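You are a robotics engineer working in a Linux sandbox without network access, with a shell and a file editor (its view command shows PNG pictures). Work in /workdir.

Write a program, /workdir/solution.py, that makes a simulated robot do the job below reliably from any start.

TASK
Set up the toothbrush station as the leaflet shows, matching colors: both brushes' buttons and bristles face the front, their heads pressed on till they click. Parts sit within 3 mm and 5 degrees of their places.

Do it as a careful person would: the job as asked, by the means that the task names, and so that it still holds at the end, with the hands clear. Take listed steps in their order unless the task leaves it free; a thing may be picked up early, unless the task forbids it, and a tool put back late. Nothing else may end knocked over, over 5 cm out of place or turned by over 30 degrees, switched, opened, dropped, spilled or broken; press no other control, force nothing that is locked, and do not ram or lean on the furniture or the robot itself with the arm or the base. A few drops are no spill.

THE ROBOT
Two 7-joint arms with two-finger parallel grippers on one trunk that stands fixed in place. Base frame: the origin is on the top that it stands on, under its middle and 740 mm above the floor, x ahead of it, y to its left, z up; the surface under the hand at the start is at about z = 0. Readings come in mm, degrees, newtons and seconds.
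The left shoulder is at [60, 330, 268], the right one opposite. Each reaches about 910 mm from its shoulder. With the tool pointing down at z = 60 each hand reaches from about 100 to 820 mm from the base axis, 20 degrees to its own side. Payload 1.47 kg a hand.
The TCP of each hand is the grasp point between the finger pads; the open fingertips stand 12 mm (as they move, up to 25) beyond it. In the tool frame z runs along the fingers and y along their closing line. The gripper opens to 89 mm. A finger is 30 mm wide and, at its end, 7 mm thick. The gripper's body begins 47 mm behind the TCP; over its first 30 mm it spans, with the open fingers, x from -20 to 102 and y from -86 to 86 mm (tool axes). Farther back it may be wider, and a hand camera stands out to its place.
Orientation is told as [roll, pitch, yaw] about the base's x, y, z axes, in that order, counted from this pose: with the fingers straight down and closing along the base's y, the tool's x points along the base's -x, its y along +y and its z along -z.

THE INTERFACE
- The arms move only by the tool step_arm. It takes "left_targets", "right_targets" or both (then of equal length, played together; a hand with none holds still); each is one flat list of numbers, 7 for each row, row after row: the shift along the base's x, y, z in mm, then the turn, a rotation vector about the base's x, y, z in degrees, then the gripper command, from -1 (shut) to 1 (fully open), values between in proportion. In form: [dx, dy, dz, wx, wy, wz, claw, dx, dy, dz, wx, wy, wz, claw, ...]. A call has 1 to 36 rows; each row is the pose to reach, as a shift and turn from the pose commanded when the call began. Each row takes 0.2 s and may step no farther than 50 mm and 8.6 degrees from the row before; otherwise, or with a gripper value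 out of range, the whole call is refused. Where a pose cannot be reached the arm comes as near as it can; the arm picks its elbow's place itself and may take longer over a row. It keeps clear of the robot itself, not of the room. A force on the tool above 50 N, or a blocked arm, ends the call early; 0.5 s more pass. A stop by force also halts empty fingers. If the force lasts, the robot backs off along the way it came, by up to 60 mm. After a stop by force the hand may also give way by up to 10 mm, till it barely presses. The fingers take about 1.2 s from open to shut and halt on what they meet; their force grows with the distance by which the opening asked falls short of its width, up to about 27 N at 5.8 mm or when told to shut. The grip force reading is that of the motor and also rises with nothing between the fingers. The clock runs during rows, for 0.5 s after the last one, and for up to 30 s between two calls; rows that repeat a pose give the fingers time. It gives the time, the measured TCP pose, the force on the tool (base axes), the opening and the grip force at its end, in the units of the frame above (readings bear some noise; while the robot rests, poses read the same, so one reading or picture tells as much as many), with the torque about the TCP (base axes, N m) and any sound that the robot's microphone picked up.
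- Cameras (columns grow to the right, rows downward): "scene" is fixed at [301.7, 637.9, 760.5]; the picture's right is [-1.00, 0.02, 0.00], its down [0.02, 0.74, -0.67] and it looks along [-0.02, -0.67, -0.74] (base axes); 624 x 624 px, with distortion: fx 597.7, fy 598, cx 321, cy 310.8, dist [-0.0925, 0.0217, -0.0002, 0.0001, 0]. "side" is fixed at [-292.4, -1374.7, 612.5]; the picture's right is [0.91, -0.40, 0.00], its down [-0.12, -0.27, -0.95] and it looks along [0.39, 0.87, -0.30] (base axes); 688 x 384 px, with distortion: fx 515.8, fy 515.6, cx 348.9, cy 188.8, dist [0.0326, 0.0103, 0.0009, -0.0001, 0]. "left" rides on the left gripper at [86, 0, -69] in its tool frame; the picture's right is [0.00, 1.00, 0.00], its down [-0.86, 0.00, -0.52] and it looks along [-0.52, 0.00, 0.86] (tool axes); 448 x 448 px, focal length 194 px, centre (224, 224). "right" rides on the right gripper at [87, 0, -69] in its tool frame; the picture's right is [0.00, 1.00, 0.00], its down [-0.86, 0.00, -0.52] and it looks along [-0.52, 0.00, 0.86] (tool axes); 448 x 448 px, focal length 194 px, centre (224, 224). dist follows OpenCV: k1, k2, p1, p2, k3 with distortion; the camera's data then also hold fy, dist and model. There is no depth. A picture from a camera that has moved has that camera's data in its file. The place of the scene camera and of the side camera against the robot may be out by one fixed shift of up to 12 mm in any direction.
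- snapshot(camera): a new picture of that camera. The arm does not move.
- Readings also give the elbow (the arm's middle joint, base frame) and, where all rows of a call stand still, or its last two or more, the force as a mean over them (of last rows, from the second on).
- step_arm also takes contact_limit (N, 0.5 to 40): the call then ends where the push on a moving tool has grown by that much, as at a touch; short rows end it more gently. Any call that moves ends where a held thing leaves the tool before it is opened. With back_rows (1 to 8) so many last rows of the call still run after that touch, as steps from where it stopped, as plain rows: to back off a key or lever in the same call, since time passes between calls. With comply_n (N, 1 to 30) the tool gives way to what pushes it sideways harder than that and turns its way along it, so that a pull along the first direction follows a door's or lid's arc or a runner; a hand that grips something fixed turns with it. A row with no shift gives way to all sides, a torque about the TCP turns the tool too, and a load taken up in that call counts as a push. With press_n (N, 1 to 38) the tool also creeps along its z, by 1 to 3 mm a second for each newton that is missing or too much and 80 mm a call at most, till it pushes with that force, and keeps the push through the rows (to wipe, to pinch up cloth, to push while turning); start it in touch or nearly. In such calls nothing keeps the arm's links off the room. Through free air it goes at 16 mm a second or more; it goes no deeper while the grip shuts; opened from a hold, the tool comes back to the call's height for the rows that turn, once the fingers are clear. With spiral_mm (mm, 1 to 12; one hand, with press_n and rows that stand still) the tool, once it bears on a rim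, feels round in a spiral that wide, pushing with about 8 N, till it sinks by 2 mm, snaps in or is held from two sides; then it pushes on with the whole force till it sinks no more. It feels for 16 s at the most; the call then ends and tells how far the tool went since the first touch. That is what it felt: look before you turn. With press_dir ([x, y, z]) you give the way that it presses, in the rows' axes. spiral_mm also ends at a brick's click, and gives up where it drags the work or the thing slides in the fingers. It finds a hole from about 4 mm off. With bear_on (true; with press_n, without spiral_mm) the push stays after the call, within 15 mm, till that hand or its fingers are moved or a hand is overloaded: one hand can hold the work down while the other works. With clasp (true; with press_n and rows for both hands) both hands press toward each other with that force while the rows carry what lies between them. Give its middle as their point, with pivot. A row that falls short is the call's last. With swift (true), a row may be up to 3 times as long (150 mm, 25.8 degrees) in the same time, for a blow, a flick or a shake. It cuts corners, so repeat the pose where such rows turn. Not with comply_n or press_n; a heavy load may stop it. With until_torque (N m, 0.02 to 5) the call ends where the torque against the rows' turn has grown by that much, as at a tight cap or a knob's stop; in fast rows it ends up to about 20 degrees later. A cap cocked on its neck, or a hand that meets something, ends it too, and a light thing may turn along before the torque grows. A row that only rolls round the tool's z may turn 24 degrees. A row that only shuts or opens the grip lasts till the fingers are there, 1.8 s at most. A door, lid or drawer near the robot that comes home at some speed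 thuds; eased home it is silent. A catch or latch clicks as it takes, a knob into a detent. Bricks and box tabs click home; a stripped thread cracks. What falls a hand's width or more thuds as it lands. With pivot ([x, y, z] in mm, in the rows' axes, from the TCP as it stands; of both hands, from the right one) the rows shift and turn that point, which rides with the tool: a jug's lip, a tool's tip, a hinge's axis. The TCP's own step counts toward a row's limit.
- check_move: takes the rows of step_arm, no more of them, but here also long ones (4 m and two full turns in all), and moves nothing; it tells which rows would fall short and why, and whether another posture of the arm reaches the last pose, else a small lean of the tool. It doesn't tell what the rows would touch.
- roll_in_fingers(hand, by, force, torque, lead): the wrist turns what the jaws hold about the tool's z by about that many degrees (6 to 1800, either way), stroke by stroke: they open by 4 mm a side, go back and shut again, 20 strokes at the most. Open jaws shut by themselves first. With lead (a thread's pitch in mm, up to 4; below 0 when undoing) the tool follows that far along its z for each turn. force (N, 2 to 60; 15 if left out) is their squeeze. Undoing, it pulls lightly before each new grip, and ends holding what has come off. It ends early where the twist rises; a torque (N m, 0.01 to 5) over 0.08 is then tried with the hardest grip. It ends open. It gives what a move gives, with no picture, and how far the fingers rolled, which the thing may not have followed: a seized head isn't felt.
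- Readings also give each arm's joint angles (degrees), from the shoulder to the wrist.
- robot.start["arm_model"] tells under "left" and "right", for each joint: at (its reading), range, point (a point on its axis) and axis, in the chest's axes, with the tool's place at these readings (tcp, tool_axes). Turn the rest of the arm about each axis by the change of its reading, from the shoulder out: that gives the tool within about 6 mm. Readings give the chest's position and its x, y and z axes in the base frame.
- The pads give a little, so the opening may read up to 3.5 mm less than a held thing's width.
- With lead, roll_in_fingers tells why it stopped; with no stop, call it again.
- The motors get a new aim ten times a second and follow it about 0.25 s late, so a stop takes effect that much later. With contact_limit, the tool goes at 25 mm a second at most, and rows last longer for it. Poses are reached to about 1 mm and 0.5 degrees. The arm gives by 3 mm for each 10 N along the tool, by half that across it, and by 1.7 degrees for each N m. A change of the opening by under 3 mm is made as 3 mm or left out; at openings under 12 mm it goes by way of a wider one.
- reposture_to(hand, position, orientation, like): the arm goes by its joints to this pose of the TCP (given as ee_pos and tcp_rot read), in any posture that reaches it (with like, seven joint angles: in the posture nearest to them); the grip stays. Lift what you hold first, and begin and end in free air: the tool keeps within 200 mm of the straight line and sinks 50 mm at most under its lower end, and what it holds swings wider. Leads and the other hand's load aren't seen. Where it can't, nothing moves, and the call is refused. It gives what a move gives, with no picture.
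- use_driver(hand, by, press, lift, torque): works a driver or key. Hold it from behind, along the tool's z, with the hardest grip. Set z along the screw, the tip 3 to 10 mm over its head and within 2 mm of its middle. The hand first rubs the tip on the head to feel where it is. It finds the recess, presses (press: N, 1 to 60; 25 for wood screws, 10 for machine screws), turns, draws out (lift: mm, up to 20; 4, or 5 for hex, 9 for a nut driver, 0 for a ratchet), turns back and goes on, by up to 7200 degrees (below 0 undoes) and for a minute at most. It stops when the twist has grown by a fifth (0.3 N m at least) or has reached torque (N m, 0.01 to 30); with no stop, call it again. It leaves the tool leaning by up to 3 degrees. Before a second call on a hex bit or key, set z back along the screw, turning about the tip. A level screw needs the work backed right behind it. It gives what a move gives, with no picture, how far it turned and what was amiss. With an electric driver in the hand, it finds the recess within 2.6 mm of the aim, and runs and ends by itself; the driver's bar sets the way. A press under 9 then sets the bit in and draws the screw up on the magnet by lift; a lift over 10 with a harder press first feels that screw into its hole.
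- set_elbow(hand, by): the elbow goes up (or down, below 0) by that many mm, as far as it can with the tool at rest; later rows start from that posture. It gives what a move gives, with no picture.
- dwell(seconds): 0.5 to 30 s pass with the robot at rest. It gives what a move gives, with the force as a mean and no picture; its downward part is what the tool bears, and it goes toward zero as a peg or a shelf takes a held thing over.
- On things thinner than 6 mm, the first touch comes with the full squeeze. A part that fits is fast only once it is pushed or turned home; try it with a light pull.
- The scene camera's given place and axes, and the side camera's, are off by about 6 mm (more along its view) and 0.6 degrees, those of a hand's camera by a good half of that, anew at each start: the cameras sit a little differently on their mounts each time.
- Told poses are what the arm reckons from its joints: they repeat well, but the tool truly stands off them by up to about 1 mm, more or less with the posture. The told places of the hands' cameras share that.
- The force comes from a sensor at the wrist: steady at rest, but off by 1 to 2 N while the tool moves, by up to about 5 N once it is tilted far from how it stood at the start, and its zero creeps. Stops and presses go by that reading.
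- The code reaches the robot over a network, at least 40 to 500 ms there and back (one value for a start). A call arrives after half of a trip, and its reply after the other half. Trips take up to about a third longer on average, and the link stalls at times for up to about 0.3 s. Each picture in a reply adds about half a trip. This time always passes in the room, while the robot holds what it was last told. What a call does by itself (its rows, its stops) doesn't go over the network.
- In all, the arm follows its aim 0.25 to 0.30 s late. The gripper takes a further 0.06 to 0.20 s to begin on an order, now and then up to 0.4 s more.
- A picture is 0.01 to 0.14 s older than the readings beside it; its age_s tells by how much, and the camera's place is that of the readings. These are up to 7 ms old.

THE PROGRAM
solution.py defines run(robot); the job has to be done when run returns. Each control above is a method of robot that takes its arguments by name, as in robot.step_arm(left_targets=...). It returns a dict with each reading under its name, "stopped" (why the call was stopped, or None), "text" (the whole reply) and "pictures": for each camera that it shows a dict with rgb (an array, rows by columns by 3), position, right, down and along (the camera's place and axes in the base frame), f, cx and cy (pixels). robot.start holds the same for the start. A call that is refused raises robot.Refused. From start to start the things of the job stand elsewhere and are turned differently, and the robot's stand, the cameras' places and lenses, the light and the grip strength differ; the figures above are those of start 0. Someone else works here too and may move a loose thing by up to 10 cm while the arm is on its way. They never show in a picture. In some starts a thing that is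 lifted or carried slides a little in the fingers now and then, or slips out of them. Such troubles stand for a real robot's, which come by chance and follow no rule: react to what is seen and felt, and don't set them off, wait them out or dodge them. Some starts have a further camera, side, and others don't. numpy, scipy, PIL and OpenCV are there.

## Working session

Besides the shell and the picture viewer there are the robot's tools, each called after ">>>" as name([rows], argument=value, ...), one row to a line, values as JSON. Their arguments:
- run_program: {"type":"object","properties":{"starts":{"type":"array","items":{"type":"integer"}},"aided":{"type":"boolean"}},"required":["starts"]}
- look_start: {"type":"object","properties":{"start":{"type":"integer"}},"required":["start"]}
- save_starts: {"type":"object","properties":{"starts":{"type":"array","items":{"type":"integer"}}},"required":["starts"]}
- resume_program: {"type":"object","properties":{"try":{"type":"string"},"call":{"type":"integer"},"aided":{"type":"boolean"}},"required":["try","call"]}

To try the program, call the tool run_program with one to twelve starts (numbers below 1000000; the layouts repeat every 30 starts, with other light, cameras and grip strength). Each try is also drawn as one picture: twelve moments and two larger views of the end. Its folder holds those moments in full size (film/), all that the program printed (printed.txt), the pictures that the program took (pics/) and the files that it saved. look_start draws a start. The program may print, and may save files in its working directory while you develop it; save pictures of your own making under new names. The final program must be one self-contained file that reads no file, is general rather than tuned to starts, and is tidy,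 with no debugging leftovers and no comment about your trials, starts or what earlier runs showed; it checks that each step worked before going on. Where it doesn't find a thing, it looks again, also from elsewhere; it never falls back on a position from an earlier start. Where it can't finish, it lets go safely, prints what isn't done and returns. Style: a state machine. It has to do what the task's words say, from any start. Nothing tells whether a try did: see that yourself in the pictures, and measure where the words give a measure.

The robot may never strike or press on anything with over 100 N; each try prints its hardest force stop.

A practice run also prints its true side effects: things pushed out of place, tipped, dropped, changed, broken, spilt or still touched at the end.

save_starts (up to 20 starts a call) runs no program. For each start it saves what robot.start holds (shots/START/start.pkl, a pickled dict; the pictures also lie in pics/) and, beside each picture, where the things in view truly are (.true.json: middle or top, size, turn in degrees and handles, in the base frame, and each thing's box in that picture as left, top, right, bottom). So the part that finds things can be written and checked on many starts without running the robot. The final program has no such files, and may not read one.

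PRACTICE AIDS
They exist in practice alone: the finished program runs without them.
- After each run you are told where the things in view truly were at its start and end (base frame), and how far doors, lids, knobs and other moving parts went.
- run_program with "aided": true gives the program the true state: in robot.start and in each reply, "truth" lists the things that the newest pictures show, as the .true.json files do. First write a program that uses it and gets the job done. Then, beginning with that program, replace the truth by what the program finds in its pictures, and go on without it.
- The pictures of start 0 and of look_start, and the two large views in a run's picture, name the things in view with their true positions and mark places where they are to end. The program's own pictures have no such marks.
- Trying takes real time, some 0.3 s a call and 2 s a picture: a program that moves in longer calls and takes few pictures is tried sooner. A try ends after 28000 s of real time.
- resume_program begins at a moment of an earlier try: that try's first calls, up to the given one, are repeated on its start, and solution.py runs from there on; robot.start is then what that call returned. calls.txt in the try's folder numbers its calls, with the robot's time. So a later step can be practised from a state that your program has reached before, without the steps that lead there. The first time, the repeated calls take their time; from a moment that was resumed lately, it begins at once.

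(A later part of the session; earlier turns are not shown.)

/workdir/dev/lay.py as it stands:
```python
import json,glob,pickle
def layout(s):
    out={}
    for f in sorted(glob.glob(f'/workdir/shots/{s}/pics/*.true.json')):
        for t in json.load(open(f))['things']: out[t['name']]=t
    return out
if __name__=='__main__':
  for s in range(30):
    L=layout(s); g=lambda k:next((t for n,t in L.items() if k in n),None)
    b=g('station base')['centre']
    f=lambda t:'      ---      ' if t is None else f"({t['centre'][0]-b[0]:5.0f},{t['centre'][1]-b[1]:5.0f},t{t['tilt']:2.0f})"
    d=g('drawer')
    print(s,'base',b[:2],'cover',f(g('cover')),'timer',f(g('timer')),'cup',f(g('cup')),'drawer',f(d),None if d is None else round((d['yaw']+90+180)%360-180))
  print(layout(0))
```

```bash
cd /workdir; cat src/c_sight.py; cat dev/dv.py; cat dev/lib.py
```

```text
# ---------------------------------------------------------------------- pictures

# Each material's log brightness, log red/green and log blue/green, counted from the board's.
# The first nine are told apart by their tint; the rest count as white.
COLOURS = {
    "white": (0.1, 0.135, 0.08), "board": (0, 0, 0), "glass": (-0.25, 0.0, 0.09), "red": (-0.85, 1.05, -0.06),
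    "orange": (-0.5, 0.62, -0.55), "blue": (-0.85, -0.29, 0.6), "pink": (-0.55, 0.69, 0.31),
    "green": (-0.55, -0.36, -0.44), "yellow": (-0.25, 0.28, -0.78),
    "table": (0.25, 0.16, 0.03), "grey": (-0.6, 0.14, 0.14), "black": (-1.8, 0.13, 0.13),
    "steel": (-0.5, 0.15, 0.09), "tube": (-0.2, 0.1, 0.02), "hidden": (0, 0, 0),
}
SPREADS = (0.05, 0.027, 0.027, 0.09, 0.09, 0.1, 0.08, 0.07, 0.08)
MATERIALS = list(COLOURS)
PALETTE = np.array([COLOURS[m] for m in MATERIALS])
TINTS = len(SPREADS)
TINT_OF = np.array([m if m < TINTS else 0 for m in range(len(MATERIALS))])
TABLE, GLASS, HIDDEN = (MATERIALS.index(m) for m in ("table", "glass", "hidden"))


def colour_features(rgb):
    log = np.log(np.maximum(rgb, 0) + 10.0)
    return np.stack([log.mean(-1), log[..., 0] - log[..., 1], log[..., 2] - log[..., 1]], -1)


def board_colour(rgb, guess):
    """The tint of the board: the common one nearest to the guess or, with no guess, the greenest common one."""
    features = colour_features(rgb[::3, ::3]).reshape(-1, 3)
    tints = features[(features[:, 0] > 4) & (abs(features[:, 1] - features[:, 2]) < 0.6), 1:]
    tint = guess if guess is not None else np.median(tints[np.argsort(tints.sum(1))[:len(tints) // 8]], 0)
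    for _ in range(4):
        near = tints[np.linalg.norm(tints - tint, axis=1) < 0.05]
        if len(near) < 1500:
            break
        tint = near.mean(0)
    return tint


def tint_shares(rgb, balance):
    """For each tint, how likely each pixel shows it. Strong colours may be paler or deeper than listed."""
    from_white = colour_features(rgb)[..., 1:] - (balance + PALETTE[0, 1:]).astype(np.float32)
    red, blue = np.moveaxis(from_white, -1, 0) * np.clip((252 - rgb.min(-1)) / 25, 0, 1)
    likes = []
    for (a, b), spread in zip((PALETTE[:TINTS, 1:] - PALETTE[0, 1:]).tolist(), SPREADS):
        strength = a * a + b * b
        share = np.clip((red * a + blue * b) / strength, 0.45, 1.4) if strength > 0.1 else 1
        miss = ((red - share * a) ** 2 + (blue - share * b) ** 2) / spread ** 2
        likes.append(np.square(np.square(np.square(1 / (1 + miss / 12)))) * (0.2 if strength > 0.1 else 1))
    likes = np.array(likes)
    return likes / (likes.sum(0) + 1e-4)


class Camera:
    """What is learnt about a hand's camera: how it truly sits on its mount, and its colour cast."""

    def __init__(self):
        self.mount, self.balance = np.zeros(6), None


class View:
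    """A picture from a hand's camera, taken with the tool at a known pose."""

    def __init__(self, camera, picture, tool, hands):
        self.camera, self.tool, self.hands = camera, tool, hands
        self.rgb = picture["rgb"].astype(np.float32)
        self.size = np.array(self.rgb.shape[1::-1])
        self.focal, self.centre = float(picture["f"]), np.array([picture["cx"], picture["cy"]]) - 0.5
        self.told = pose(picture["position"])
        self.told[:3, :3] = Rotation.from_matrix(
            np.array([picture["right"], picture["down"], picture["along"]]).T).as_matrix()
        self.sway = np.zeros(4)
        self.balance = camera.balance = board_colour(self.rgb, camera.balance)

    @property
    def pose(self):
        return pose(self.sway[:3]) @ self.told @ pose(self.camera.mount[:3], self.camera.mount[3:])

    @cached_property
    def tints(self):
        return tint_shares(cv2.GaussianBlur(self.rgb, (0, 0), 0.7), self.balance)

    def frame_of(self, thing):
        """The frame in which a thing's pose is kept."""
        return pose(self.sway[:3]) @ self.tool if thing.holder else SAME

    def pixels(self, local):
        return self.centre + self.focal * local[..., :2] / np.maximum(local[..., 2:], 1)

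    def colours(self, pixels):
        flat = pixels.reshape(len(pixels), -1, 2).astype(np.float32)
        found = cv2.remap(self.rgb, flat[..., 0], flat[..., 1], cv2.INTER_CUBIC, borderMode=cv2.BORDER_REPLICATE)
        return found.reshape(*pixels.shape[:-1], 3)

    def cast(self, pixels, things):
        """What should show at these pixels: its distance, its material and its solid's id."""
        rays = unit(np.hstack([(pixels - self.centre) / self.focal, np.ones((len(pixels), 1))]))
        depth, material, solid_id = np.full(len(rays), np.inf), np.full(len(rays), TABLE), np.zeros(len(rays), int)
        eye = self.pose
        for solids, place in self.hands + [(t.solids, self.frame_of(t) @ t.pose) for t in things]:
            local = inverse(place) @ eye
            turned = rays @ local[:3, :3].T
            for solid in solids:
                found = solid.hit(local[:3, 3], turned)
                nearer = found < depth
                depth[nearer], material[nearer], solid_id[nearer] = (
                    found[nearer], MATERIALS.index(solid.material), id(solid))
        return depth, material, solid_id


# ---------------------------------------------------------------------- fitting outlines to edges

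# The visible edge samples of a thing in a view: the points, how a shift of each moves it across its edge
# (camera axes), its miss in pixels, its length, its clearness, the step in brightness and the outward side.
Edges = namedtuple("Edges", "points slopes miss length clear step outward")


def expected_edges(view, thing, things):
    """The samples of a thing's outline that should show, with the change of colour across each."""
    place = inverse(view.pose) @ view.frame_of(thing) @ thing.pose
    eye = inverse(place)[:3, 3]
    chosen = [(s, s.outline(eye)) for s in thing.solids]
    points = apply(place, np.vstack([s.points[shows] for s, shows in chosen]))
    spans = np.vstack([s.spans[shows] for s, shows in chosen]) @ place[:3, :3].T
    owner = np.concatenate([np.full(shows.sum(), id(s)) for s, shows in chosen])
    at, along = view.pixels(points), view.pixels(points + spans / 2) - view.pixels(points - spans / 2)
    keep = (at > 5).all(1) & (at < view.size - 6).all(1) & (points[:, 2] > 20) & (np.hypot(*along.T) > 0.2)
    points, owner, at, along = points[keep], owner[keep], at[keep], along[keep]
    across = unit(along[:, ::-1] * (-1, 1))
    depth, material, solid = (column.reshape(4, -1) for column in view.cast(
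        np.vstack([at + across * step for step in (-0.4, 0.4, -1.6, 1.6)]), things))
    own = solid[:2] == owner
    keep = own.any(0) & (own | (depth[:2] > np.linalg.norm(points, axis=1) - 2.5)).all(0)
    keep &= (material[:2] == material[2:]).all(0) & (material != HIDDEN).all(0)
    keep &= (material[0] != material[1]) & (own | (material[:2] != GLASS)).all(0)
    change, outward = PALETTE[material[1]] - PALETTE[material[0]], 1.0 * own[0] - own[1]
    return points[keep], at[keep], along[keep], change[keep], outward[keep]


def find_edges(view, thing, things, reach):
    """Looks for each expected edge within reach pixels of where it should be."""
    points, at, along, change, outward = expected_edges(view, thing, things)
    if not len(points):
        return None
    length, along = np.minimum(np.hypot(*along.T), 3), unit(along)
    across, rows = along[:, ::-1] * (-1, 1), np.arange(len(at))
    steps = np.arange(-reach - 1, reach + 1.01, 0.25)
    lines = at[:, None] + steps[:, None] * across[:, None]
    profile = np.mean([view.colours(lines + side * along[:, None]) for side in (-0.8, 0, 0.8)], 0)
    features = colour_features(profile)
    rise = features[:, 8:] - features[:, :-8]
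    tint = change[:, 1:] / np.maximum(np.linalg.norm(change[:, 1:], axis=1), 0.08)[:, None]
    score = (rise[..., 1:] * tint[:, None]).sum(-1) + np.where(
        abs(change[:, :1]) > 0.65, 0.5 * rise[..., 0] * np.sign(change[:, :1]), 0.2 * abs(rise[..., 0]))
    best = (score * np.exp(-0.5 * (steps[4:-4] / reach) ** 2)).argmax(1)
    level = (profile * unit(profile[rows, best + 8] - profile[rows, best])[:, None]).sum(-1)
    steep, miss = np.maximum(level[:, 4:] - level[:, :-4], 0) ** 2 + 1e-9, steps[4:-4][best]
    for _ in range(4):
        weight = steep * np.exp(-0.5 * (steps[2:-2] - miss[:, None]) ** 2)
        miss = (weight * steps[2:-2]).sum(1) / weight.sum(1)
    slopes = np.column_stack([across, -(across * points[:, :2]).sum(1) / points[:, 2]]) * view.focal / points[:, 2:]
    clear = np.clip((score[rows, best] - 0.02) / 0.06, 0, 1)
    return Edges(points, slopes, miss, length, clear, np.tanh(2 * rise[rows, best, 0]), outward)


# How far a pose may be off, as shifts along and turns about the axes of the frame that it is kept in.
LEVEL = (10, 10, 0.5, 0.2, 0.2, 20)
ANYHOW = (10, 10, 4, 10, 10, 20)
MOUNT = (4, 4, 6, 0.4, 0.4, 0.4)
# A view may be off by a shift in mm; bright patches and whole things may look larger by some pixels.
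SWAY = (0.5, 0.5, 0.5, 0.3)
SWELL = 0.25

Match = namedtuple("Match", "share length")


def edge_rates(view, thing, edges, part, unknowns):
    """How each edge sample moves with the unknowns of a fit."""
    eye = inverse(view.frame_of(thing)) @ view.pose
    slopes, arms = edges.slopes @ eye[:3, :3].T, apply(eye, edges.points) - apply(thing.pose, thing.pivot)
    rates = np.zeros((len(slopes), unknowns))
    rates[:, part[thing]] = np.column_stack([slopes, np.radians(np.cross(arms, slopes)), edges.outward])
    rates[:, part[view]] = np.column_stack([slopes * (0 if thing.holder else -1), edges.step])
    if view.camera in part:
        rates[:, part[view.camera]] = -np.hstack([edges.slopes, np.radians(np.cross(edges.points, edges.slopes))])
    return rates


def fit(doubts, views, things, cameras=(), reaches=(5, 3, 1.5)):
    """Shifts the things in doubts, and the mounts of these cameras, till the outlines lie on the edges.

    Gives for each thing the share of its outline that was found, and that outline's length in pixels.
    """
    before = {thing: thing.pose for thing in doubts}
    sigmas = {thing: (*doubt, SWELL) for thing, doubt in doubts.items()}
    sigmas |= {camera: MOUNT for camera in cameras} | {view: SWAY for view in views}
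    ends = np.cumsum([len(sigma) for sigma in sigmas.values()])
    part = {key: slice(end - len(sigma), end) for (key, sigma), end in zip(sigmas.items(), ends)}
    firmness = 1 / np.concatenate(list(sigmas.values())) ** 2
    for reach in reaches:
        seen = [(view, thing, find_edges(view, thing, things, reach)) for view in views for thing in doubts]
        seen = [(thing, edges, edge_rates(view, thing, edges, part, ends[-1]), edges.miss - view.sway[3] * edges.step)
                for view, thing, edges in seen if edges]
        drift = [np.r_[apply(t.pose, t.pivot) - apply(before[t], t.pivot), turn_between(before[t], t.pose), 0] for t in doubts]
        homeward = -firmness * np.concatenate(drift + [c.mount for c in cameras] + [v.sway for v in views])
        tether, change = np.diag(firmness), np.zeros(ends[-1])
        for thing in doubts:
            axis = np.r_[0, 0, 0, thing.pose[:3, 2], 0] * (0 if thing.faced else 10)
            tether[part[thing], part[thing]] += np.outer(axis, axis)
        for width in reach * np.array([0.8, 0.5, 0.35, 0.35]):
            stiffness, pull = tether.copy(), homeward.copy()
            for _, edges, rates, miss in seen:
                weight = edges.length * edges.clear / (1 + ((miss - rates @ change) / width) ** 2) ** 2
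                stiffness += rates.T @ (rates * weight[:, None])
                pull += rates.T @ (weight * miss)
            change = np.linalg.solve(stiffness, pull)
        for thing in doubts:
            place, step = apply(thing.pose, thing.pivot), change[part[thing]]
            thing.pose = pose(place + step[:3], step[3:6]) @ pose(-place) @ thing.pose
        for camera in cameras:
            camera.mount = camera.mount + change[part[camera]]
        for view in views:
            view.sway = view.sway + change[part[view]]
    tally = {thing: np.zeros(2) for thing in doubts}
    for thing, edges, rates, miss in seen:
        tally[thing] += (edges.length * edges.clear) @ (abs(miss - rates @ change) < 0.9), edges.length.sum()
    return {thing: Match(found / (length + 10), length) for thing, (found, length) in tally.items()}


# ---------------------------------------------------------------------- searching by colour

class Evidence:
    """Says how well poses of a thing agree with the colours in some views, beside what is known already."""
    STRIDE = 3

    def __init__(self, thing, views, others):
        self.thing, self.views, self.layers = thing, views, []
        for view in views:
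            columns, rows = (np.arange(1, n + 2, self.STRIDE) for n in view.size)
            grid = np.stack(np.meshgrid(columns, rows), -1)
            depth, material, _ = (a.reshape(grid.shape[:2]) for a in view.cast(grid.reshape(-1, 2), others))
            self.layers.append((depth.astype(np.float32), np.where(material == HIDDEN, -1, TINT_OF[material])))

    def at(self, index, local, tint):
        """From -1 to 1 for points in a view's camera frame: whether their pixels have this tint."""
        view, (depth, backdrop) = self.views[index], self.layers[index]
        x, y, z = local
        scale = np.float32(view.focal) / np.maximum(z, 1)
        u, v = (x * scale + np.float32(view.centre[0] + 0.5)), (y * scale + np.float32(view.centre[1] + 0.5))
        shows = (z > 20) & (u > 0) & (v > 0) & (u < view.size[0]) & (v < view.size[1])
        u, v = (u * shows).astype(np.int32), (v * shows).astype(np.int32)
        cell = v // self.STRIDE * depth.shape[1] + u // self.STRIDE
        shows &= (depth.take(cell) + 12) ** 2 > x * x + y * y + z * z
        value, behind = 2 * view.tints.take((tint * view.size[1] + v) * view.size[0] + u) - 1, backdrop.take(cell)
        return np.where((behind == tint) | (behind < 0), np.minimum(value, 0.1), value) * shows, shows

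    def of_points(self, points, tint):
        return sum(self.at(index, apply(inverse(view.pose) @ view.frame_of(self.thing), points).T, tint)[0]
                   for index, view in enumerate(self.views))

    def of_poses(self, poses):
        """For each pose, the summed evidence of the thing's probes and how many of them show."""
        points, normals, tints = self.thing.probes()
        total = count = 0
        for index, view in enumerate(self.views):
            places = (inverse(view.pose) @ view.frame_of(self.thing) @ poses).astype(np.float32)
            turns, shifts = places[:, :3, :3], places[:, :3, 3]
            local = (turns.transpose(1, 0, 2).reshape(-1, 3) @ points.T).reshape(3, len(poses), -1) + shifts.T[..., None]
            facing = np.einsum("nij,ni->nj", turns, shifts) @ normals.T + (points * normals).sum(1) < 0
            value, shows = self.at(index, local, tints)
            total, count = total + (value * facing).sum(1), count + (shows & facing).sum(1)
        return total, count

    def agreement(self, place):
        total, count = self.of_poses(place[None])
        return float(total[0] / (count[0] + 15))

    def climb(self, start, spread, about, rounds=5):
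        """The best pose near start, which may shift and turn about a point by about spread."""
        random, mean, spread = np.random.default_rng(0), np.zeros(6), np.array(spread, float)
        for _ in range(rounds):
            tries = mean + spread * random.standard_normal((240, 6))
            tries[0] = mean
            poses = np.tile(SAME, (len(tries), 1, 1))
            poses[:, :3, :3] = Rotation.from_rotvec(tries[:, 3:], degrees=True).as_matrix()
            poses[:, :3, 3] = tries[:, :3] + about - poses[:, :3, :3] @ about
            best = tries[np.argsort(-self.of_poses(poses @ start)[0])[:24]]
            mean, spread = best.mean(0), 0.8 * best.std(0) + 0.2 * spread
        return pose(mean[:3] + about, mean[3:]) @ pose(-about) @ start


def resting_turns(thing, tilt):
    """Ways for a thing to rest on z = 0 at this tilt, with its key solid over the origin."""
    if tilt in (0, 180):
        turns = [spin(Z, yaw) @ spin(Y, tilt) for yaw in range(0, 360, 15 if thing.faced else 360)]
    else:
        turns = [spin(Z, way) @ spin(Y, tilt) @ spin(Z, yaw)
                 for way in range(0, 360, 15) for yaw in range(0, 360, 90 if thing.faced else 360)]
    for turn in turns:
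        turn[:3, 3] = *-apply(turn, thing.key.middle)[:2], -apply(turn, thing.corners)[:, 2].min()
    return np.array(turns)


def guesses(evidence, area, floor, tilt, count):
    """The likeliest distinct poses of a thing that rests within an area, each with its score."""
    thing, turns = evidence.thing, resting_turns(evidence.thing, tilt)
    height = floor + np.median(turns[:, 2, :3] @ thing.key.middle + turns[:, 2, 3])
    grid = np.stack(np.meshgrid(*(np.arange(low, high, thing.grain) for low, high in zip(*area)), [height]), -1)
    likely = evidence.of_points(grid.reshape(-1, 3), TINT_OF[MATERIALS.index(thing.key.material)])
    likely, blur = likely.reshape(grid.shape[:2]), thing.key.radius / thing.grain / 3
    likely = cv2.GaussianBlur(likely, (0, 0), blur) - 0.7 * cv2.GaussianBlur(likely, (0, 0), 4 * blur)
    peaks = np.flatnonzero(likely == cv2.dilate(likely, np.ones((5, 5))))
    peaks = peaks[np.argsort(-likely.ravel()[peaks])[:10 if len(turns) < 50 else 4]]
    around = np.array([(i, j, 0) for i in (-1, 0, 1) for j in (-1, 0, 1)]) * thing.grain
    places = (grid.reshape(-1, 3)[peaks, None] + around).reshape(-1, 3) * (1, 1, 0) + floor * Z
    poses = np.repeat(turns[None], len(places), 0)
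    poses[..., :3, 3] += places[:, None]
    poses = poses.reshape(-1, 4, 4)
    scores, found = evidence.of_poses(poses)[0], []
    marks = poses[:, :3, :3] @ thing.corners[::len(thing.corners) // 7].T + poses[:, :3, 3:]
    for _ in range(count):
        best = scores.argmax()
        found.append((scores[best], poses[best]))
        scores = np.where(np.linalg.norm(marks - marks[best], axis=1).mean(1) < 4 * thing.grain, -np.inf, scores)
    return found
"""dev helpers: views from saved data, overlays, truth poses"""
import sys,time,pickle,json; sys.path.insert(0,'/workdir/dev')
from lib import *
from lay import layout
G=load(sys.argv[0].endswith('_full.py') and 'abcdef' or 'abc'); globals().update(G)
def tool_of(rd,h):
    r=rd[h+'_tcp_rot']; return tool_pose(rd[h+'_ee_pos'],r[2],r[1],r[0])
def mkview(cams,h,pic,rd):
    return View(cams[h],pic,tool_of(rd,h),[(gripper(int(round(rd[k+'_finger_gap']))),tool_of(rd,k)) for k in('left','right')])
def start_views(s,cams):
    st=pickle.load(open(f'/workdir/shots/{s}/start.pkl','rb'))
    return [mkview(cams,h,st['pictures'][h],st) for h in('left','right')]
TN={'board':'toothbrush board','base':'toothbrush station base','drawer':'drip drawer','sand timer':'sand timer','cover':'brush head cover','cup':'upturned gargle cup','blue handle':'blue toothbrush handle','pink handle':'pink toothbrush handle',**{c+' head':c+' brush head' for c in('green','yellow','blue','pink')}}
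def err(th,L,p=None):
    t=L.get(TN[th.name]); p=th.pose if p is None else p
    if t is None: return None
    c=apply(p,th.middle); dy=nearest_turn(lean_and_yaw(p)[1]-t['yaw']-90) if th.faced else 0
    return np.r_[c-t['centre'],dy,lean(p)-t.get('tilt',0)]
def overlay(v,things,show=None,s=2,crop=None,hands=False,reach=1.5):
    im=cv2.resize(v.rgb[...,::-1].astype(np.uint8),None,fx=s,fy=s,interpolation=cv2.INTER_CUBIC)
    def dot(u,c): cv2.circle(im,tuple(np.round(((u+.5)*s-.5)*4).astype(int)),3,c,-1,cv2.LINE_AA,2)
    for th in (show or things):
        e=find_edges(v,th,things,reach)
        if e is None: continue
        for u,m,c,st in zip(v.pixels(e.points),e.miss,e.clear,e.step): dot(u,(255,200,0) if c<.4 else (0,255,0) if abs(m-v.sway[3]*st)<.9 else (0,0,255))
    if hands:
        for sol,pl in v.hands:
            for so in sol:
                loc=apply(inverse(v.pose)@pl,so.rings)
                if (loc[...,2]>10).all():
                    u=((v.pixels(loc)+.5)*s-.5).astype(np.int32); cv2.polylines(im,[np.ascontiguousarray(q) for q in list(u)+list(u.transpose(1,0,2))],True,(0,255,255),1)
    if crop is not None: im=im[crop[1]*s:crop[3]*s,crop[0]*s:crop[2]*s]
    return np.ascontiguousarray(im[::-1,::-1])
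def sheet(ims,cols=3,out='/tmp/m.png'):
    ims=list(ims)
    while len(ims)%cols: ims.append(np.zeros_like(ims[0]))
    cv2.imwrite(out,np.vstack([np.hstack(ims[i:i+cols]) for i in range(0,len(ims),cols)]))
np.set_printoptions(precision=1,suppress=True,linewidth=200)
def true_things(L):
    board=make_board(); base=make_base(); parts=make_parts(base); out=[]
    for th in [board,base]+parts:
        t=L.get(TN[th.name])
        if t is None or (t.get('tilt',0)>3 and th.name!='drawer'): continue
        R=spin(Z,t['yaw']+90); th.pose=pose(np.array(t['centre'])-apply(R,th.middle))@R
        if th is board: th.pose[2,3]=8
        out.append(th)
    return out
import sys,pickle,glob,json
def load(mods='abcdef'):
    g={}
    src=''.join(open(f).read() for f in sorted(glob.glob('/workdir/src/[%s]_*.py'%mods)))
    open('/tmp/sol_%s.py'%mods,'w').write(src)
    exec(compile(src,'/tmp/sol_%s.py'%mods,'exec'),g); return g
```

```bash
cd /workdir; cat dev/base.py; echo -----; cat dev/t2.py; echo -----; cat dev/t3.py; echo ------; cat dev/lay.py; echo; echo -----; cat dev/e9.py
```

```text
import numpy as np, cv2, time, pickle
from scipy.spatial.transform import Rotation as Rot
R0=np.diag([-1.,1.,-1.])
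def rpy(r,p,y): return Rot.from_euler('xyz',[r,p,y],degrees=True).as_matrix()@R0
KEYS=None
class Arms:
    def __init__(s,robot,verbose=True):
        s.r=robot; s.last=robot.start; s.cmd={}; s.claw={}; s.data=[]; s.v=verbose
        for h in('left','right'):
            s.cmd[h]=s.meas(h); s.claw[h]=1.0
    def meas(s,h):
        return np.array(s.last[h+'_ee_pos'],float), rpy(*s.last[h+'_tcp_rot'])
    def move(s,h,p=None,R=None,claw=None,step=40,rstep=8,hold=0,gap=None,**kw):
        p0,Ra=s.cmd[h]
        p=p0 if p is None else np.array(p,float); R=Ra if R is None else R
        if gap is not None: claw=gap/44.4-1
        if claw is not None: s.claw[h]=claw
        w=Rot.from_matrix(R@Ra.T).as_rotvec(degrees=True); d=p-p0
        n=max(1,int(np.ceil(max(np.linalg.norm(d)/step,np.linalg.norm(w)/rstep))))
        rows=[]
        for i in list(range(1,n+1))+[n]*hold:
            rows+=list(d*i/n)+list(w*i/n)+[s.claw[h]]
        s.last=s.r.step_arm(**{h+'_targets':[float(x) for x in rows]},**kw)
        s.cmd[h]=(p,R)
        extra={k:v for k,v in s.last.items() if not(k.startswith(('left','right','chest')) or k in('text','pictures','truth','time_s','stopped'))}
        if s.last['stopped'] or np.linalg.norm(s.meas(h)[0]-p)>3 or 'press_n' in kw:
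            print('STOP/SHORT',s.last['stopped']); s.cmd[h]=s.meas(h)
        if s.v: print(h[0],'want',np.round(p,1),'got',s.last[h+'_ee_pos'],s.last[h+'_tcp_rot'],'F',s.last[h+'_contact_force'],'T',s.last[h+'_wrist_torque'],'gap',s.last[h+'_finger_gap'],s.last[h+'_finger_force'],'t',s.last['time_s'],extra or '')
        return s.last
    def by(s,h,d,**kw): return s.move(h,s.cmd[h][0]+np.array(d,float),**kw)
    def cam_at(s,h,c,R,**kw):
        return s.move(h,np.array(c)-R@np.array([86,0,-69.]),R,**kw)
    def look(s,h,t,dist,R,tag='',**kw):
        s.cam_at(h,np.array(t)-dist*(R@np.array([-0.64,0,0.77]))*0-dist*(R@np.array([-0.36,0,0.933])),R,**kw); return s.shot(h,tag)
    def shot(s,h,tag=''):
        r=s.r.snapshot(camera=h); p=r['pictures'][h]
        s.data.append((h,tag,p,{k:v for k,v in s.last.items() if k not in('pictures','truth')},r.get('truth')))
        return r
    def save(s): pickle.dump(s.data,open('data.pkl','wb'))
-----
from dv import *
def find(th,views,known,area,floor,tilts=(0,),n=3):
    ev=Evidence(th,views,known); c=[]
    for t in tilts: c+=guesses(ev,area,floor,t,n)
    c.sort(key=lambda x:-x[0]); out=[]
    for sc,p in c[:n]:
        g=th.grain
        p=ev.climb(p,(g,g,0,0,0,8*th.faced),apply(p,th.key.middle))
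        th.pose=p; sw=[v.sway for v in views]
        sup,ln=fit({th:LEVEL},views,known+[th])[th]; sc2=ev.agreement(th.pose)
        for v,w in zip(views,sw): v.sway=w
        out.append((sc2+sup,sc/100,sc2,sup,ln,th.pose))
    out.sort(key=lambda x:-x[0]); th.pose=out[0][-1]; return out
ims=[]
for s in (map(int,sys.argv[1:]) if sys.argv[1:] else range(30)):
    cams={'left':Camera(),'right':Camera()}; V=start_views(s,cams); L=layout(s); t0=time.time()
    board=make_board(); base=make_base(); parts=make_parts(base)
    ev=Evidence(board,V,[]); p=pose((350,0,8)); board.pose=ev.climb(p,(80,80,0,0,0,4),p[:3,3],7); e0=err(board,L)
    m=fit({board:LEVEL},V,[board],list(cams.values()),reaches=(10,6,3))[board]
    c=board.pose[:2,3]; area=(c-BOARD_HALF-40,c+BOARD_HALF+40); known=[board]
    o=find(base,V,known,area,8.6,n=2); known.append(base)
    r=fit({base:LEVEL,board:LEVEL},V,known,list(cams.values()),reaches=(8,5,3,1.5)); print(s,'board',e0,round(m.share,2),'base',np.array(o[0][1:5])*[100,100,100,1],'cal',np.array([x[0] for x in r.values()])*100,err(base,L),cams['left'].mount,cams['right'].mount)
    if len(sys.argv)<2: continue
    for th in sorted(parts,key=lambda t:-t.key.radius):
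        o=find(th,V,known,area,8.6); e=err(th,L); good=e is not None and np.hypot(*e[:2])<10
        print('  %-12s'%th.name,np.array(o[0][1:5])*[100,100,100,1],e,'' if good else 'WRONG',' 2nd',np.array(o[1][1:5])*[100,100,100,1],round(time.time()-t0,1))
        if good: known.append(th)
-----
from dv import *
np.set_printoptions(precision=1,suppress=True,linewidth=220,floatmode='fixed')
D=[]
for r in('008','009','010'): D+=[(r,i)+tuple(x) for i,x in enumerate(pickle.load(open(f'../runs/{r}_start9/data.pkl','rb')))]
cams={'left':Camera(),'right':Camera()}
SV=start_views(9,cams); V=[mkview(cams,x[2],x[4],x[5]) for x in D]
def TT(x):
    L=layout(9); L.update({t['name']:t for t in x[6]}); return L
# calibrate on base with the early views
T=true_things(layout(9)); base=T[1]; base.pose=pose((398,70,8.6))
sel=[V[i] for i in (7,8,9,15,16,21,26)]+SV
drawer=T[2]; drawer.pose=base.pose@pose((-50,0,4.2)); 
for k in range(2): r=fit({base:(.3,.3,.3,.1,.1,.2)},sel,[T[0],base],list(cams.values()),reaches=(12,8,5,3,1.5))
print(r.values(),base.pose[:3,3],[c.mount for c in cams.values()],[v.sway for v in sel])
names={'drawer':'drawer','timer':'sand timer','green':'green head','yellow':'yellow head','cover':'cover','cup':'cup','pink t':'pink handle','blue t':'blue handle','pink b':'pink head','blue b':'blue head','pink':'pink head','blue':'blue head'}
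ims=[]
for x,v in zip(D,V):
    h=x[2]
    if x[5][h+'_finger_force']<10 or x[3] not in names: continue
    L=TT(x); T=true_things(L); T[1].pose=base.pose; th=next((t for t in T if t.name==names[x[3]]),None)
    if th is None: continue
    tp=inverse(v.tool)@th.pose; 
    if not th.faced: tp=tp@spin(Z,0)
    th.holder=h; th.pivot=np.array(th.holds[0].at,float); out=[]
    for doubt in((.7,.3,.7,.7,3,3),(4,.5,6,1,10,6)):
        th.pose=tp; v.sway=np.zeros(4); m=fit({th:doubt},[v],T)[th]; W=v.tool@th.pose; W0=v.tool@tp
        out+=['| foot',W[:3,3]-W0[:3,3],'turn',turn_between(W0,W),'%.2f'%m.share]
    print(x[0],'%2d'%x[1],'%-11s'%th.name,*out,int(m.length),'agree %.2f'%Evidence(th,[v],[t for t in T if t is not th]).agreement(th.pose))
    if (x[0],x[1]) in [('008',3),('009',4),('009',9),('009',14),('009',21),('010',3),('010',9),('010',20)]: ims.append(overlay(v,T,[th,T[1]] if x[1]!=20 else [th]+[t for t in T if t.name=='pink handle'],s=3,crop=(144,130,304,370)))
sheet(ims,4)
------
import json,glob,pickle
def layout(s):
    out={}
    for f in sorted(glob.glob(f'/workdir/shots/{s}/pics/*.true.json')):
        for t in json.load(open(f))['things']: out[t['name']]=t
    return out
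if __name__=='__main__':
  for s in range(30):
    L=layout(s); g=lambda k:next((t for n,t in L.items() if k in n),None)
    b=g('station base')['centre']
    f=lambda t:'      ---      ' if t is None else f"({t['centre'][0]-b[0]:5.0f},{t['centre'][1]-b[1]:5.0f},t{t['tilt']:2.0f})"
    d=g('drawer')
    print(s,'base',b[:2],'cover',f(g('cover')),'timer',f(g('timer')),'cup',f(g('cup')),'drawer',f(d),None if d is None else round((d['yaw']+90+180)%360-180))
  print(layout(0))

-----
def run(robot):
    a=Arms(robot,False)
    h='left' if robot.start['left_finger_force']>10 else 'right'
    a.claw['left']=a.claw['right']=-1
    c=a.cmd[h][0].copy(); print(h,c,robot.start[h+'_finger_gap'])
    for lim in (3,6):
      for m in (1.2,1.8,2.6):
        out=[]
        for d in([1,0,0],[-1,0,0],[0,1,0],[0,-1,0]):
            q=c+m*np.array(d); a.move(h,q+[0,0,3]); a.move(h,q); g=np.array(a.last[h+'_ee_pos'])-c
            a.move(h,q+[0,0,-DEPTH],contact_limit=lim,step=2); e=np.array(a.last[h+'_ee_pos'])-c
            out.append(f"{np.round(g[:2],1)}->{np.round(e,1)}"); a.move(h,[*a.cmd[h][0][:2],c[2]+3],step=5)
        print('RES',lim,m,*out)
    t=time.time(); r=robot.check_move(**{h+'_targets':[0,0,100,0,0,0,-1, -100,100,100,0,0,80,-1, -100,100,0,0,0,160,-1, -200,250,0,0,0,160,-1,0,0,100,0,0,80,-1]}); print(time.time()-t,r)
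    print([ (t['name'],t['centre'],t['tilt']) for t in a.last.get('truth',[])])
```

```bash
cd /workdir; cat dev/d_.py | head -60; echo ----; cat dev/e7.py; echo ----; cat dev/e6.py; ls runs/008_start9 runs/008_start9/pics | head -40; cat runs/010_start9/printed.txt | head -60; python -c "
import sys; sys.path.insert(0,'dev')
from lay import layout
for k,v in layout(6).items(): print(k,v)
"
```

```text
exec(open('/workdir/dev/t3.py').read().split("ims=[]")[0])
ims=[]
for x,v in zip(D,V):
    if (x[0],x[1]) not in [('009',3),('009',4),('009',5),('009',17),('009',19),('009',21)]: continue
    L=TT(x); T=true_things(L); T[1].pose=base.pose; th=next((t for t in T if t.name==names[x[3]]),None); print(L[TN[th.name]], x[5][x[2]+'_ee_pos'])
    ims.append(overlay(v,T,[th],s=4,crop=(159,140,289,300)))
sheet(ims,3)
----
def run(robot):
    a=Arms(robot); a.claw['left']=30/44.4-1
    def tr(h,*names):
        r=a.shot(h,names[0])
        for t in r.get('truth') or []:
            if any(n in t['name'] for n in names): print('   TRUE',t['name'],t['centre'],t['yaw'],t['tilt'],t['foot_top_z'])
    def feel(h,n=4,step=1.5,lim=1.5):
        c=a.cmd[h][0].copy(); a.v=False
        for d in([n,0,0],[-n,0,0],[0,n,0],[0,-n,0]):
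            a.move(h,c+np.array(d),contact_limit=lim,step=step); print('   feel',d,np.round(np.array(a.last[h+'_ee_pos'])-c,1),bool(a.last['stopped'])); a.move(h,c)
        a.v=True
    R=rpy(0,0,0); L='left'; H='right'
    print('--- timer')
    a.move(L,[300,150,260],R,gap=40); a.move(L,[340,241,260]); 
    Rt=rpy(0,-25,0)
    a.move(L,[359-60,241,88+130],Rt); tr(L,'timer')
    # vertical grasp is blocked? pink handle is 71 away
    a.move(L,[359,241,200],R); a.move(L,[359,241,95],contact_limit=4); tr(L,'timer'); a.move(L,claw=-1); tr(L,'timer')
    a.move(L,[359,241,200]); tr(L,'timer'); a.move(L,[380,100,200]); a.move(L,[429,70,95+45]); tr(L,'timer','base')
    a.move(L,[429,70,95+36],contact_limit=3,step=3); feel(L)
    a.move(L,[429,70,95+20],contact_limit=3,step=3); tr(L,'timer'); a.move(L,gap=34); a.by(L,[0,0,60]); tr(L,'timer')
    a.move(L,[300,300,350])
    for name,x,y in(('green',358,-80),('yellow',278,-104)):
        print('---',name)
        a.move(H,[x,-130,220],R,gap=24); a.move(H,[x,-130,130]); tr(H,name)
        a.move(H,[x,-130,9+65+25],contact_limit=4); a.move(H,claw=-1); tr(H,name)
        a.by(H,[0,0,25],step=5)
        a.move(H,[x,-130,200]); a.move(H,[398,70+y,200]); a.move(H,[398,70+y,8.6+54+90]); tr(H,name)
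        a.move(H,[398,70+y,8.6+42+90],contact_limit=4,step=3); feel(H,3,1.5,1); 
        a.move(H,[398,70+y,8.6+30+90],contact_limit=4,step=3); tr(H,name,'base')
        a.move(H,gap=15); a.by(H,[0,0,40]); tr(H,name,'green','base'); a.by(H,[0,0,40])
    print('--- cover')
    a.move(H,[435,-128,220],gap=34); a.move(H,[435,-128,150]); tr(H,'cover')
    a.move(H,[435,-128,9.2+97+25],contact_limit=4); a.move(H,claw=-1); tr(H,'cover')
    a.by(H,[0,0,130]); tr(H,'cover'); a.move(H,[398,-22,261]); tr(H,'cover')
    a.move(H,[398,-22,131+45],contact_limit=3); tr(H,'cover'); a.move(H,[398,-22,131+28],contact_limit=3,step=3); feel(H,5)
    a.move(H,[398,-22,131+20],contact_limit=3,step=3); tr(H,'cover','green','yellow'); a.move(H,gap=30); a.by(H,[0,0,60]); tr(H,'cover','green','yellow')
    a.save()
----
def run(robot):
    a=Arms(robot)
    def tr(h,*names):
        r=a.shot(h,names[0])
        for t in r.get('truth') or []:
            if any(n in t['name'] for n in names): print('   TRUE',t['name'],t['centre'],t['yaw'],t['tilt'],t['foot_top_z'])
    B=np.array([398,70,8.6]); R=rpy(0,0,0)
    a.move('right',[330,-300,350])
    L='left'
    y=235
    a.move(L,[230,y,150],R,gap=40); a.move(L,[206.5,y,120],R,gap=40); tr(L,'drawer')
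    a.move(L,[206.5,y,36],step=20,contact_limit=5); a.move(L,claw=-1); tr(L,'drawer')
    a.by(L,[0,0,30]); tr(L,'drawer')
    x0=348-21.5
    a.move(L,[x0-85,70,66]); a.move(L,[x0-85,70,42.5]); tr(L,'drawer','base')
    a.move(L,[x0-55,70,42.5],contact_limit=4); tr(L,'drawer','base')
    if a.last['stopped']:
        for dz in (1.5,3,4.5):
            a.move(L,[x0-80,70,42.5+dz]); a.move(L,[x0-55,70,42.5+dz],contact_limit=4)
            if not a.last['stopped']: break
    c=a.cmd[L][0].copy()
    for d in([0,0,6],[0,0,-6],[0,6,0],[0,-6,0]):
        print('feel',d); a.move(L,c+np.array(d),contact_limit=2,step=1.5); a.move(L,c)
    tr(L,'drawer','base')
    a.move(L,[x0+6,70,c[2]],contact_limit=4,step=3); tr(L,'drawer','base'); print(a.last['text'])
    a.move(L,gap=30); a.by(L,[-20,0,80]); tr(L,'drawer','base')
    a.move(L,[250,70,140],rpy(0,-20,0)); tr(L,'drawer','base')
    a.save()
runs/008_start9:
calls.txt
data.pkl
film
film.png
pics
printed.txt
solution.py

runs/008_start9/pics:
000_left.json
000_left.png
000_right.json
000_right.png
000_scene.json
000_scene.png
000_side.json
000_side.png
004_left.json
004_left.png
008_left.json
008_left.png
010_left.json
010_left.png
014_left.json
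014_left.png
016_left.json
016_left.png
026_left.json
026_left.png
029_left.json
029_left.png
032_left.json
032_left.png
034_left.json
034_left.png
r want [ 330. -250.  330.] got [330.6, -250.1, 330.0] [0.0, -0.1, 0.3] F [0.0, 0.0, 0.1] T [0.0, -0.01, 0.0] gap 29.6 0.1 t 143.9 
--- cup
l want [240. 349. 250.] got [239.6, 348.9, 249.7] [-0.1, 14.9, -0.1] F [0.1, 0.0, -0.2] T [-0.02, 0.02, 0.01] gap 74.8 0.1 t 145.2 
l want [215. 349. 140.] got [215.4, 349.2, 140.1] [0.0, 15.1, 0.0] F [0.3, 0.2, 0.5] T [-0.04, 0.01, 0.01] gap 74.8 0.1 t 146.4 
   TRUE upturned gargle cup [215.0, 349.0, 48.0] -37.0 0 [8.0, 88.0]
l want [215. 349.  80.] got [215.3, 348.6, 80.0] [0.0, 15.0, -0.1] F [0.0, 0.2, -0.2] T [-0.04, 0.0, 0.0] gap 74.8 0.0 t 149.5 
l want [215. 349.  80.] got [215.3, 348.7, 80.2] [0.0, 14.9, 0.0] F [0.0, 0.0, 0.1] T [-0.02, -0.01, 0.0] gap 54.0 25.2 t 151.4 
   TRUE upturned gargle cup [215.0, 348.0, 48.0] -37.0 0 [8.0, 89.0]
l want [225. 349. 200.] got [224.7, 349.2, 199.9] [0.0, 14.9, 0.0] F [0.3, -0.1, -0.8] T [0.0, 0.07, 0.0] gap 54.0 24.9 t 152.9 
   TRUE upturned gargle cup [224.0, 349.0, 168.0] -37.0 0 [128.0, 208.0]
l want [300. 162. 200.] got [300.4, 161.7, 199.7] [0.1, 14.9, 0.0] F [-0.1, 0.2, -0.8] T [-0.03, -0.02, 0.01] gap 54.0 24.4 t 154.7 
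l want [398. 162. 200.] got [397.3, 162.0, 200.5] [0.0, 14.9, -0.1] F [0.2, 0.4, -0.5] T [-0.06, 0.01, 0.01] gap 54.0 24.3 t 156.7 
l want [398. 162. 120.] got [397.6, 161.7, 120.2] [0.0, 14.9, -0.1] F [0.0, 0.2, -0.3] T [-0.04, -0.01, 0.0] gap 54.0 24.3 t 158.4 
   TRUE upturned gargle cup [397.0, 162.0, 88.0] -37.0 0 [48.0, 128.0]
   TRUE toothbrush station base [398.0, 70.0, 34.0] -90.0 0 [9.0, 59.0]
l want [398.  162.  108.5] got [397.8, 161.9, 108.5] [0.0, 14.9, -0.1] F [-0.1, 0.1, -0.3] T [-0.02, -0.02, 0.0] gap 54.0 25.0 t 159.9 
STOP/SHORT stopped in row 3 (left hand): the force on the tool changed by as much as was asked; the commanded pose now lies on the row's line, as far along as the tool got
   feel [4, 0, 0] [ 1.8 -0.1  0.3] True
STOP/SHORT stopped in row 2 (left hand): the force on the tool changed by as much as was asked; the commanded pose now lies on the row's line, as far along as the tool got
   feel [-4, 0, 0] [-0.7  0.3 -0.1] True
STOP/SHORT stopped in row 3 (left hand): the force on the tool changed by as much as was asked; the commanded pose now lies on the row's line, as far along as the tool got
   feel [0, 4, 0] [ 0.2  1.3 -0.6] True
STOP/SHORT stopped in row 3 (left hand): the force on the tool changed by as much as was asked; the commanded pose now lies on the row's line, as far along as the tool got
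   feel [0, -4, 0] [ 0.6 -0.7 -0.4] True
STOP/SHORT stopped in row 3 (left hand): the force on the tool changed by as much as was asked; the commanded pose now lies on the row's line, as far along as the tool got
l want [398. 162. 100.] got [398.5, 162.5, 106.7] [0.1, 14.9, -0.1] F [0.3, 0.7, 0.5] T [0.02, 0.02, 0.01] gap 54.0 24.6 t 168.7 {'stopped in row 3 (left hand)': "the force on the tool changed by as much as was asked; the commanded pose now lies on the row's line, as far along as the tool got"}
   TRUE upturned gargle cup [398.0, 162.0, 75.0] -37.0 0 [35.0, 115.0]
l want [398.5 162.5 106.7] got [397.3, 162.3, 106.8] [0.1, 14.9, -0.1] F [-0.2, 0.0, -0.1] T [0.0, -0.02, 0.0] gap 65.9 0.2 t 170.0 
l want [398.5 162.5 166.7] got [397.8, 162.0, 167.1] [0.0, 14.8, -0.1] F [-0.1, 0.6, -0.1] T [-0.08, -0.02, 0.03] gap 65.9 0.1 t 171.0 
   TRUE upturned gargle cup [398.0, 162.0, 75.0] -36.0 0 [35.0, 115.0]
l want [398.5 162.5 266.7] got [397.9, 161.9, 266.9] [0.0, 14.8, -0.1] F [0.1, 0.4, -0.4] T [-0.07, 0.02, 0.02] gap 65.9 0.0 t 172.2 
--- pink
l want [428. 260. 260.] got [427.3, 259.5, 259.8] [-0.2, 0.0, -25.2] F [-0.6, 0.4, 0.4] T [-0.06, -0.09, 0.0] gap 39.9 0.0 t 173.6 
l want [428. 260. 205.] got [427.0, 259.5, 205.1] [-0.1, 0.1, -25.0] F [-0.1, 0.0, 0.0] T [-0.01, -0.03, 0.01] gap 39.9 0.1 t 174.6 
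   TRUE pink toothbrush handle [428.0, 260.0, 91.0] -115.0 0 [8.0, 174.0]
l want [428. 260. 148.] got [427.4, 259.4, 148.2] [-0.1, 0.1, -25.0] F [-0.2, 0.2, 0.2] T [-0.05, -0.04, 0.0] gap 39.9 0.0 t 177.5 
l want [428. 260. 148.] got [427.4, 259.4, 148.2] [-0.2, 0.1, -25.0] F [-0.1, 0.1, 0.2] T [-0.03, -0.01, 0.01] gap 24.4 25.2 t 178.9 
   TRUE pink toothbrush handle [427.0, 259.0, 91.0] -115.0 1 [9.0, 174.0]
l want [428. 260. 300.] got [427.3, 259.4, 299.9] [-0.2, 0.2, -25.0] F [-0.2, 0.1, -1.0] T [-0.03, -0.04, 0.0] gap 24.4 24.4 t 180.4 
   TRUE pink toothbrush handle [427.0, 259.0, 243.0] -115.0 1 [160.0, 326.0]
l want [380.  40. 300.] got [378.9, 38.6, 300.3] [-0.2, 0.1, 0.2] F [-0.1, 0.3, -1.2] T [-0.05, -0.03, 0.0] gap 24.4 24.9 t 182.3 
l want [380.   40.  202.6] got [379.5, 39.7, 202.9] [0.0, 0.0, 0.2] F [-0.4, 0.2, -0.9] T [-0.04, -0.06, 0.0] gap 24.4 24.8 t 183.5 
   TRUE pink toothbrush handle [380.0, 40.0, 146.0] -90.0 1 [63.0, 229.0]
l want [380.   40.  186.6] got [379.2, 39.3, 186.0] [-0.1, 0.0, 0.2] F [-0.1, -0.3, -1.2] T [-0.06, -0.06, 0.0] gap 24.4 24.4 t 185.4 
   feel [4, 0, 0] [ 3.3 -0.7  0.2] False
   feel [-4, 0, 0] [-4.7 -0.5  0.3] False
STOP/SHORT stopped in row 3 (left hand): the force on the tool changed by as much as was asked; the commanded pose now lies on the row's line, as far along as the tool got
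   feel [0, 4, 0] [-0.1  0.8 -0.3] True
STOP/SHORT stopped in row 3 (left hand): the force on the tool changed by as much as was asked; the commanded pose now lies on the row's line, as far along as the tool got
   feel [0, -4, 0] [-0.6 -1.7 -0.3] True
STOP/SHORT stopped in row 7 (left hand): the force on the tool changed by as much as was asked; the commanded pose now lies on the row's line, as far along as the tool got
l want [380.   40.  166.6] got [380.3, 39.8, 174.6] [-0.3, 0.1, 0.2] F [-0.2, 0.5, 0.9] T [0.0, -0.09, 0.0] gap 24.4 25.1 t 195.1 {'stopped in row 7 (left hand)': "the force on the tool changed by as much as was asked; the commanded pose now lies on the row's line, as far along as the tool got"}
   TRUE pink toothbrush handle [380.0, 40.0, 118.0] -90.0 0 [35.0, 200.0]
l want [380.3  39.8 174.6] got [380.2, 39.8, 174.6] [-0.2, 0.1, 0.2] F [-0.3, 0.0, 0.1] T [-0.01, -0.06, 0.0] gap 35.7 0.0 t 196.2 
l want [380.3  39.8 244.6] got [380.2, 40.1, 244.5] [-0.3, 0.0, 0.2] F [0.0, 0.0, 0.2] T [-0.01, -0.02, 0.0] gap 35.7 0.1 t 197.2 
   TRUE pink toothbrush handle [381.0, 40.0, 118.0] -90.0 0 [35.0, 200.0]
l want [380.3  39.8 284.6] got [379.5, 40.0, 284.5] [-0.3, 0.1, 0.2] F [-0.2, 0.0, 0.0] T [0.0, -0.04, -0.01] gap 35.7 0.2 t 198.2 
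--- blue
l want [428. 340. 260.] got [427.6, 338.9, 259.6] [0.0, 0.0, 19.8] F [-0.3, 0.1, -0.1] T [-0.03, -0.05, 0.0] gap 39.7 0.0 t 201.2 
l want [428. 340. 205.] got [427.5, 339.0, 205.6] [0.1, 0.0, 19.9] F [0.1, -0.3, 0.1] T [0.03, 0.01, 0.0] gap 39.7 0.0 t 202.2 
blue toothbrush handle {'name': 'blue toothbrush handle', 'centre': [428.0, 240.0, 91.0], 'size': [28.0, 28.0, 165.0], 'yaw': -70.0, 'tilt': 0, 'foot_top_z': [8.0, 173.0], 'box': [299, 154, 314, 234]}
pink toothbrush handle {'name': 'pink toothbrush handle', 'centre': [428.0, 160.0, 91.0], 'size': [28.0, 28.0, 165.0], 'yaw': -115.0, 'tilt': 0, 'foot_top_z': [8.0, 173.0], 'box': [314, 159, 329, 240]}
green brush head {'name': 'green brush head', 'centre': [356.0, -230.0, 48.0], 'size': [14.0, 18.0, 78.0], 'yaw': -90.0, 'tilt': 0, 'foot_top_z': [9.0, 87.0], 'box': [386, 272, 400, 336]}
yellow brush head {'name': 'yellow brush head', 'centre': [276.0, -230.0, 48.0], 'size': [14.0, 18.0, 78.0], 'yaw': -90.0, 'tilt': 0, 'foot_top_z': [9.0, 87.0], 'box': [325, 282, 342, 351]}
brush head cover {'name': 'brush head cover', 'centre': [401.0, -264.0, 64.0], 'size': [58.0, 58.0, 110.0], 'yaw': -34.0, 'tilt': 0, 'foot_top_z': [9.0, 119.0], 'box': [416, 249, 468, 350]}
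upturned gargle cup {'name': 'upturned gargle cup', 'centre': [184.0, 227.0, 46.0], 'size': [56.0, 56.0, 80.0], 'yaw': -179.0, 'tilt': 15, 'foot_top_z': [0.0, 92.0], 'box': [194, 208, 209, 254]}
sand timer {'name': 'sand timer', 'centre': [467.0, 213.0, 48.0], 'size': [22.0, 22.0, 80.0], 'yaw': -66.0, 'tilt': 0, 'foot_top_z': [8.0, 88.0], 'box': [329, 194, 334, 234]}
drip drawer {'name': 'drip drawer', 'centre': [199.0, 88.0, 18.0], 'size': [100.0, 96.0, 19.0], 'yaw': 83.0, 'tilt': 0, 'foot_top_z': [8.0, 28.0], 'box': [194, 250, 241, 283]}
blue brush head {'name': 'blue brush head', 'centre': [276.0, -299.0, 48.0], 'size': [14.0, 18.0, 78.0], 'yaw': -110.0, 'tilt': 0, 'foot_top_z': [9.0, 87.0], 'box': [353, 305, 370, 381]}
pink brush head {'name': 'pink brush head', 'centre': [356.0, -301.0, 48.0], 'size': [14.0, 18.0, 78.0], 'yaw': -65.0, 'tilt': 0, 'foot_top_z': [9.0, 87.0], 'box': [421, 292, 435, 363]}
toothbrush station base {'name': 'toothbrush station base', 'centre': [398.0, -30.0, 34.0], 'size': [260.0, 100.0, 50.0], 'yaw': -90.0, 'tilt': 0, 'foot_top_z': [8.0, 59.0], 'box': [297, 236, 420, 311]}
toothbrush board {'name': 'toothbrush board', 'centre': [358.0, -30.0, 11.0], 'size': [780.0, 320.0, 21.0], 'yaw': -90.0, 'tilt': 0, 'foot_top_z': [0.0, 22.0], 'box': [196, 216, 618, 387]}
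toothbrush station leaflet {'name': 'toothbrush station leaflet', 'centre': [640.0, -50.0, 133.0], 'size': [420.0, 193.0, 265.0], 'yaw': -90.0, 'tilt': 0, 'foot_top_z': [0.0, 265.0], 'box': [374, 107, 624, 322]}
blue guest towel {'name': 'blue guest towel', 'centre': [349.0, -552.0, 22.0], 'corners': [[230.0, -518.0, 26.0], [217.0, -589.0, 34.0], [460.0, -631.0, 19.0], [402.0, -405.0, 13.0]], 'top_z': 79.0, 'own_corners': [[425.0, -649.0, 3.0], [329.0, -586.0, 3.0], [217.0, -589.0, 34.0], [402.0, -405.0, 13.0]], 'lies_open': 0.3}
```

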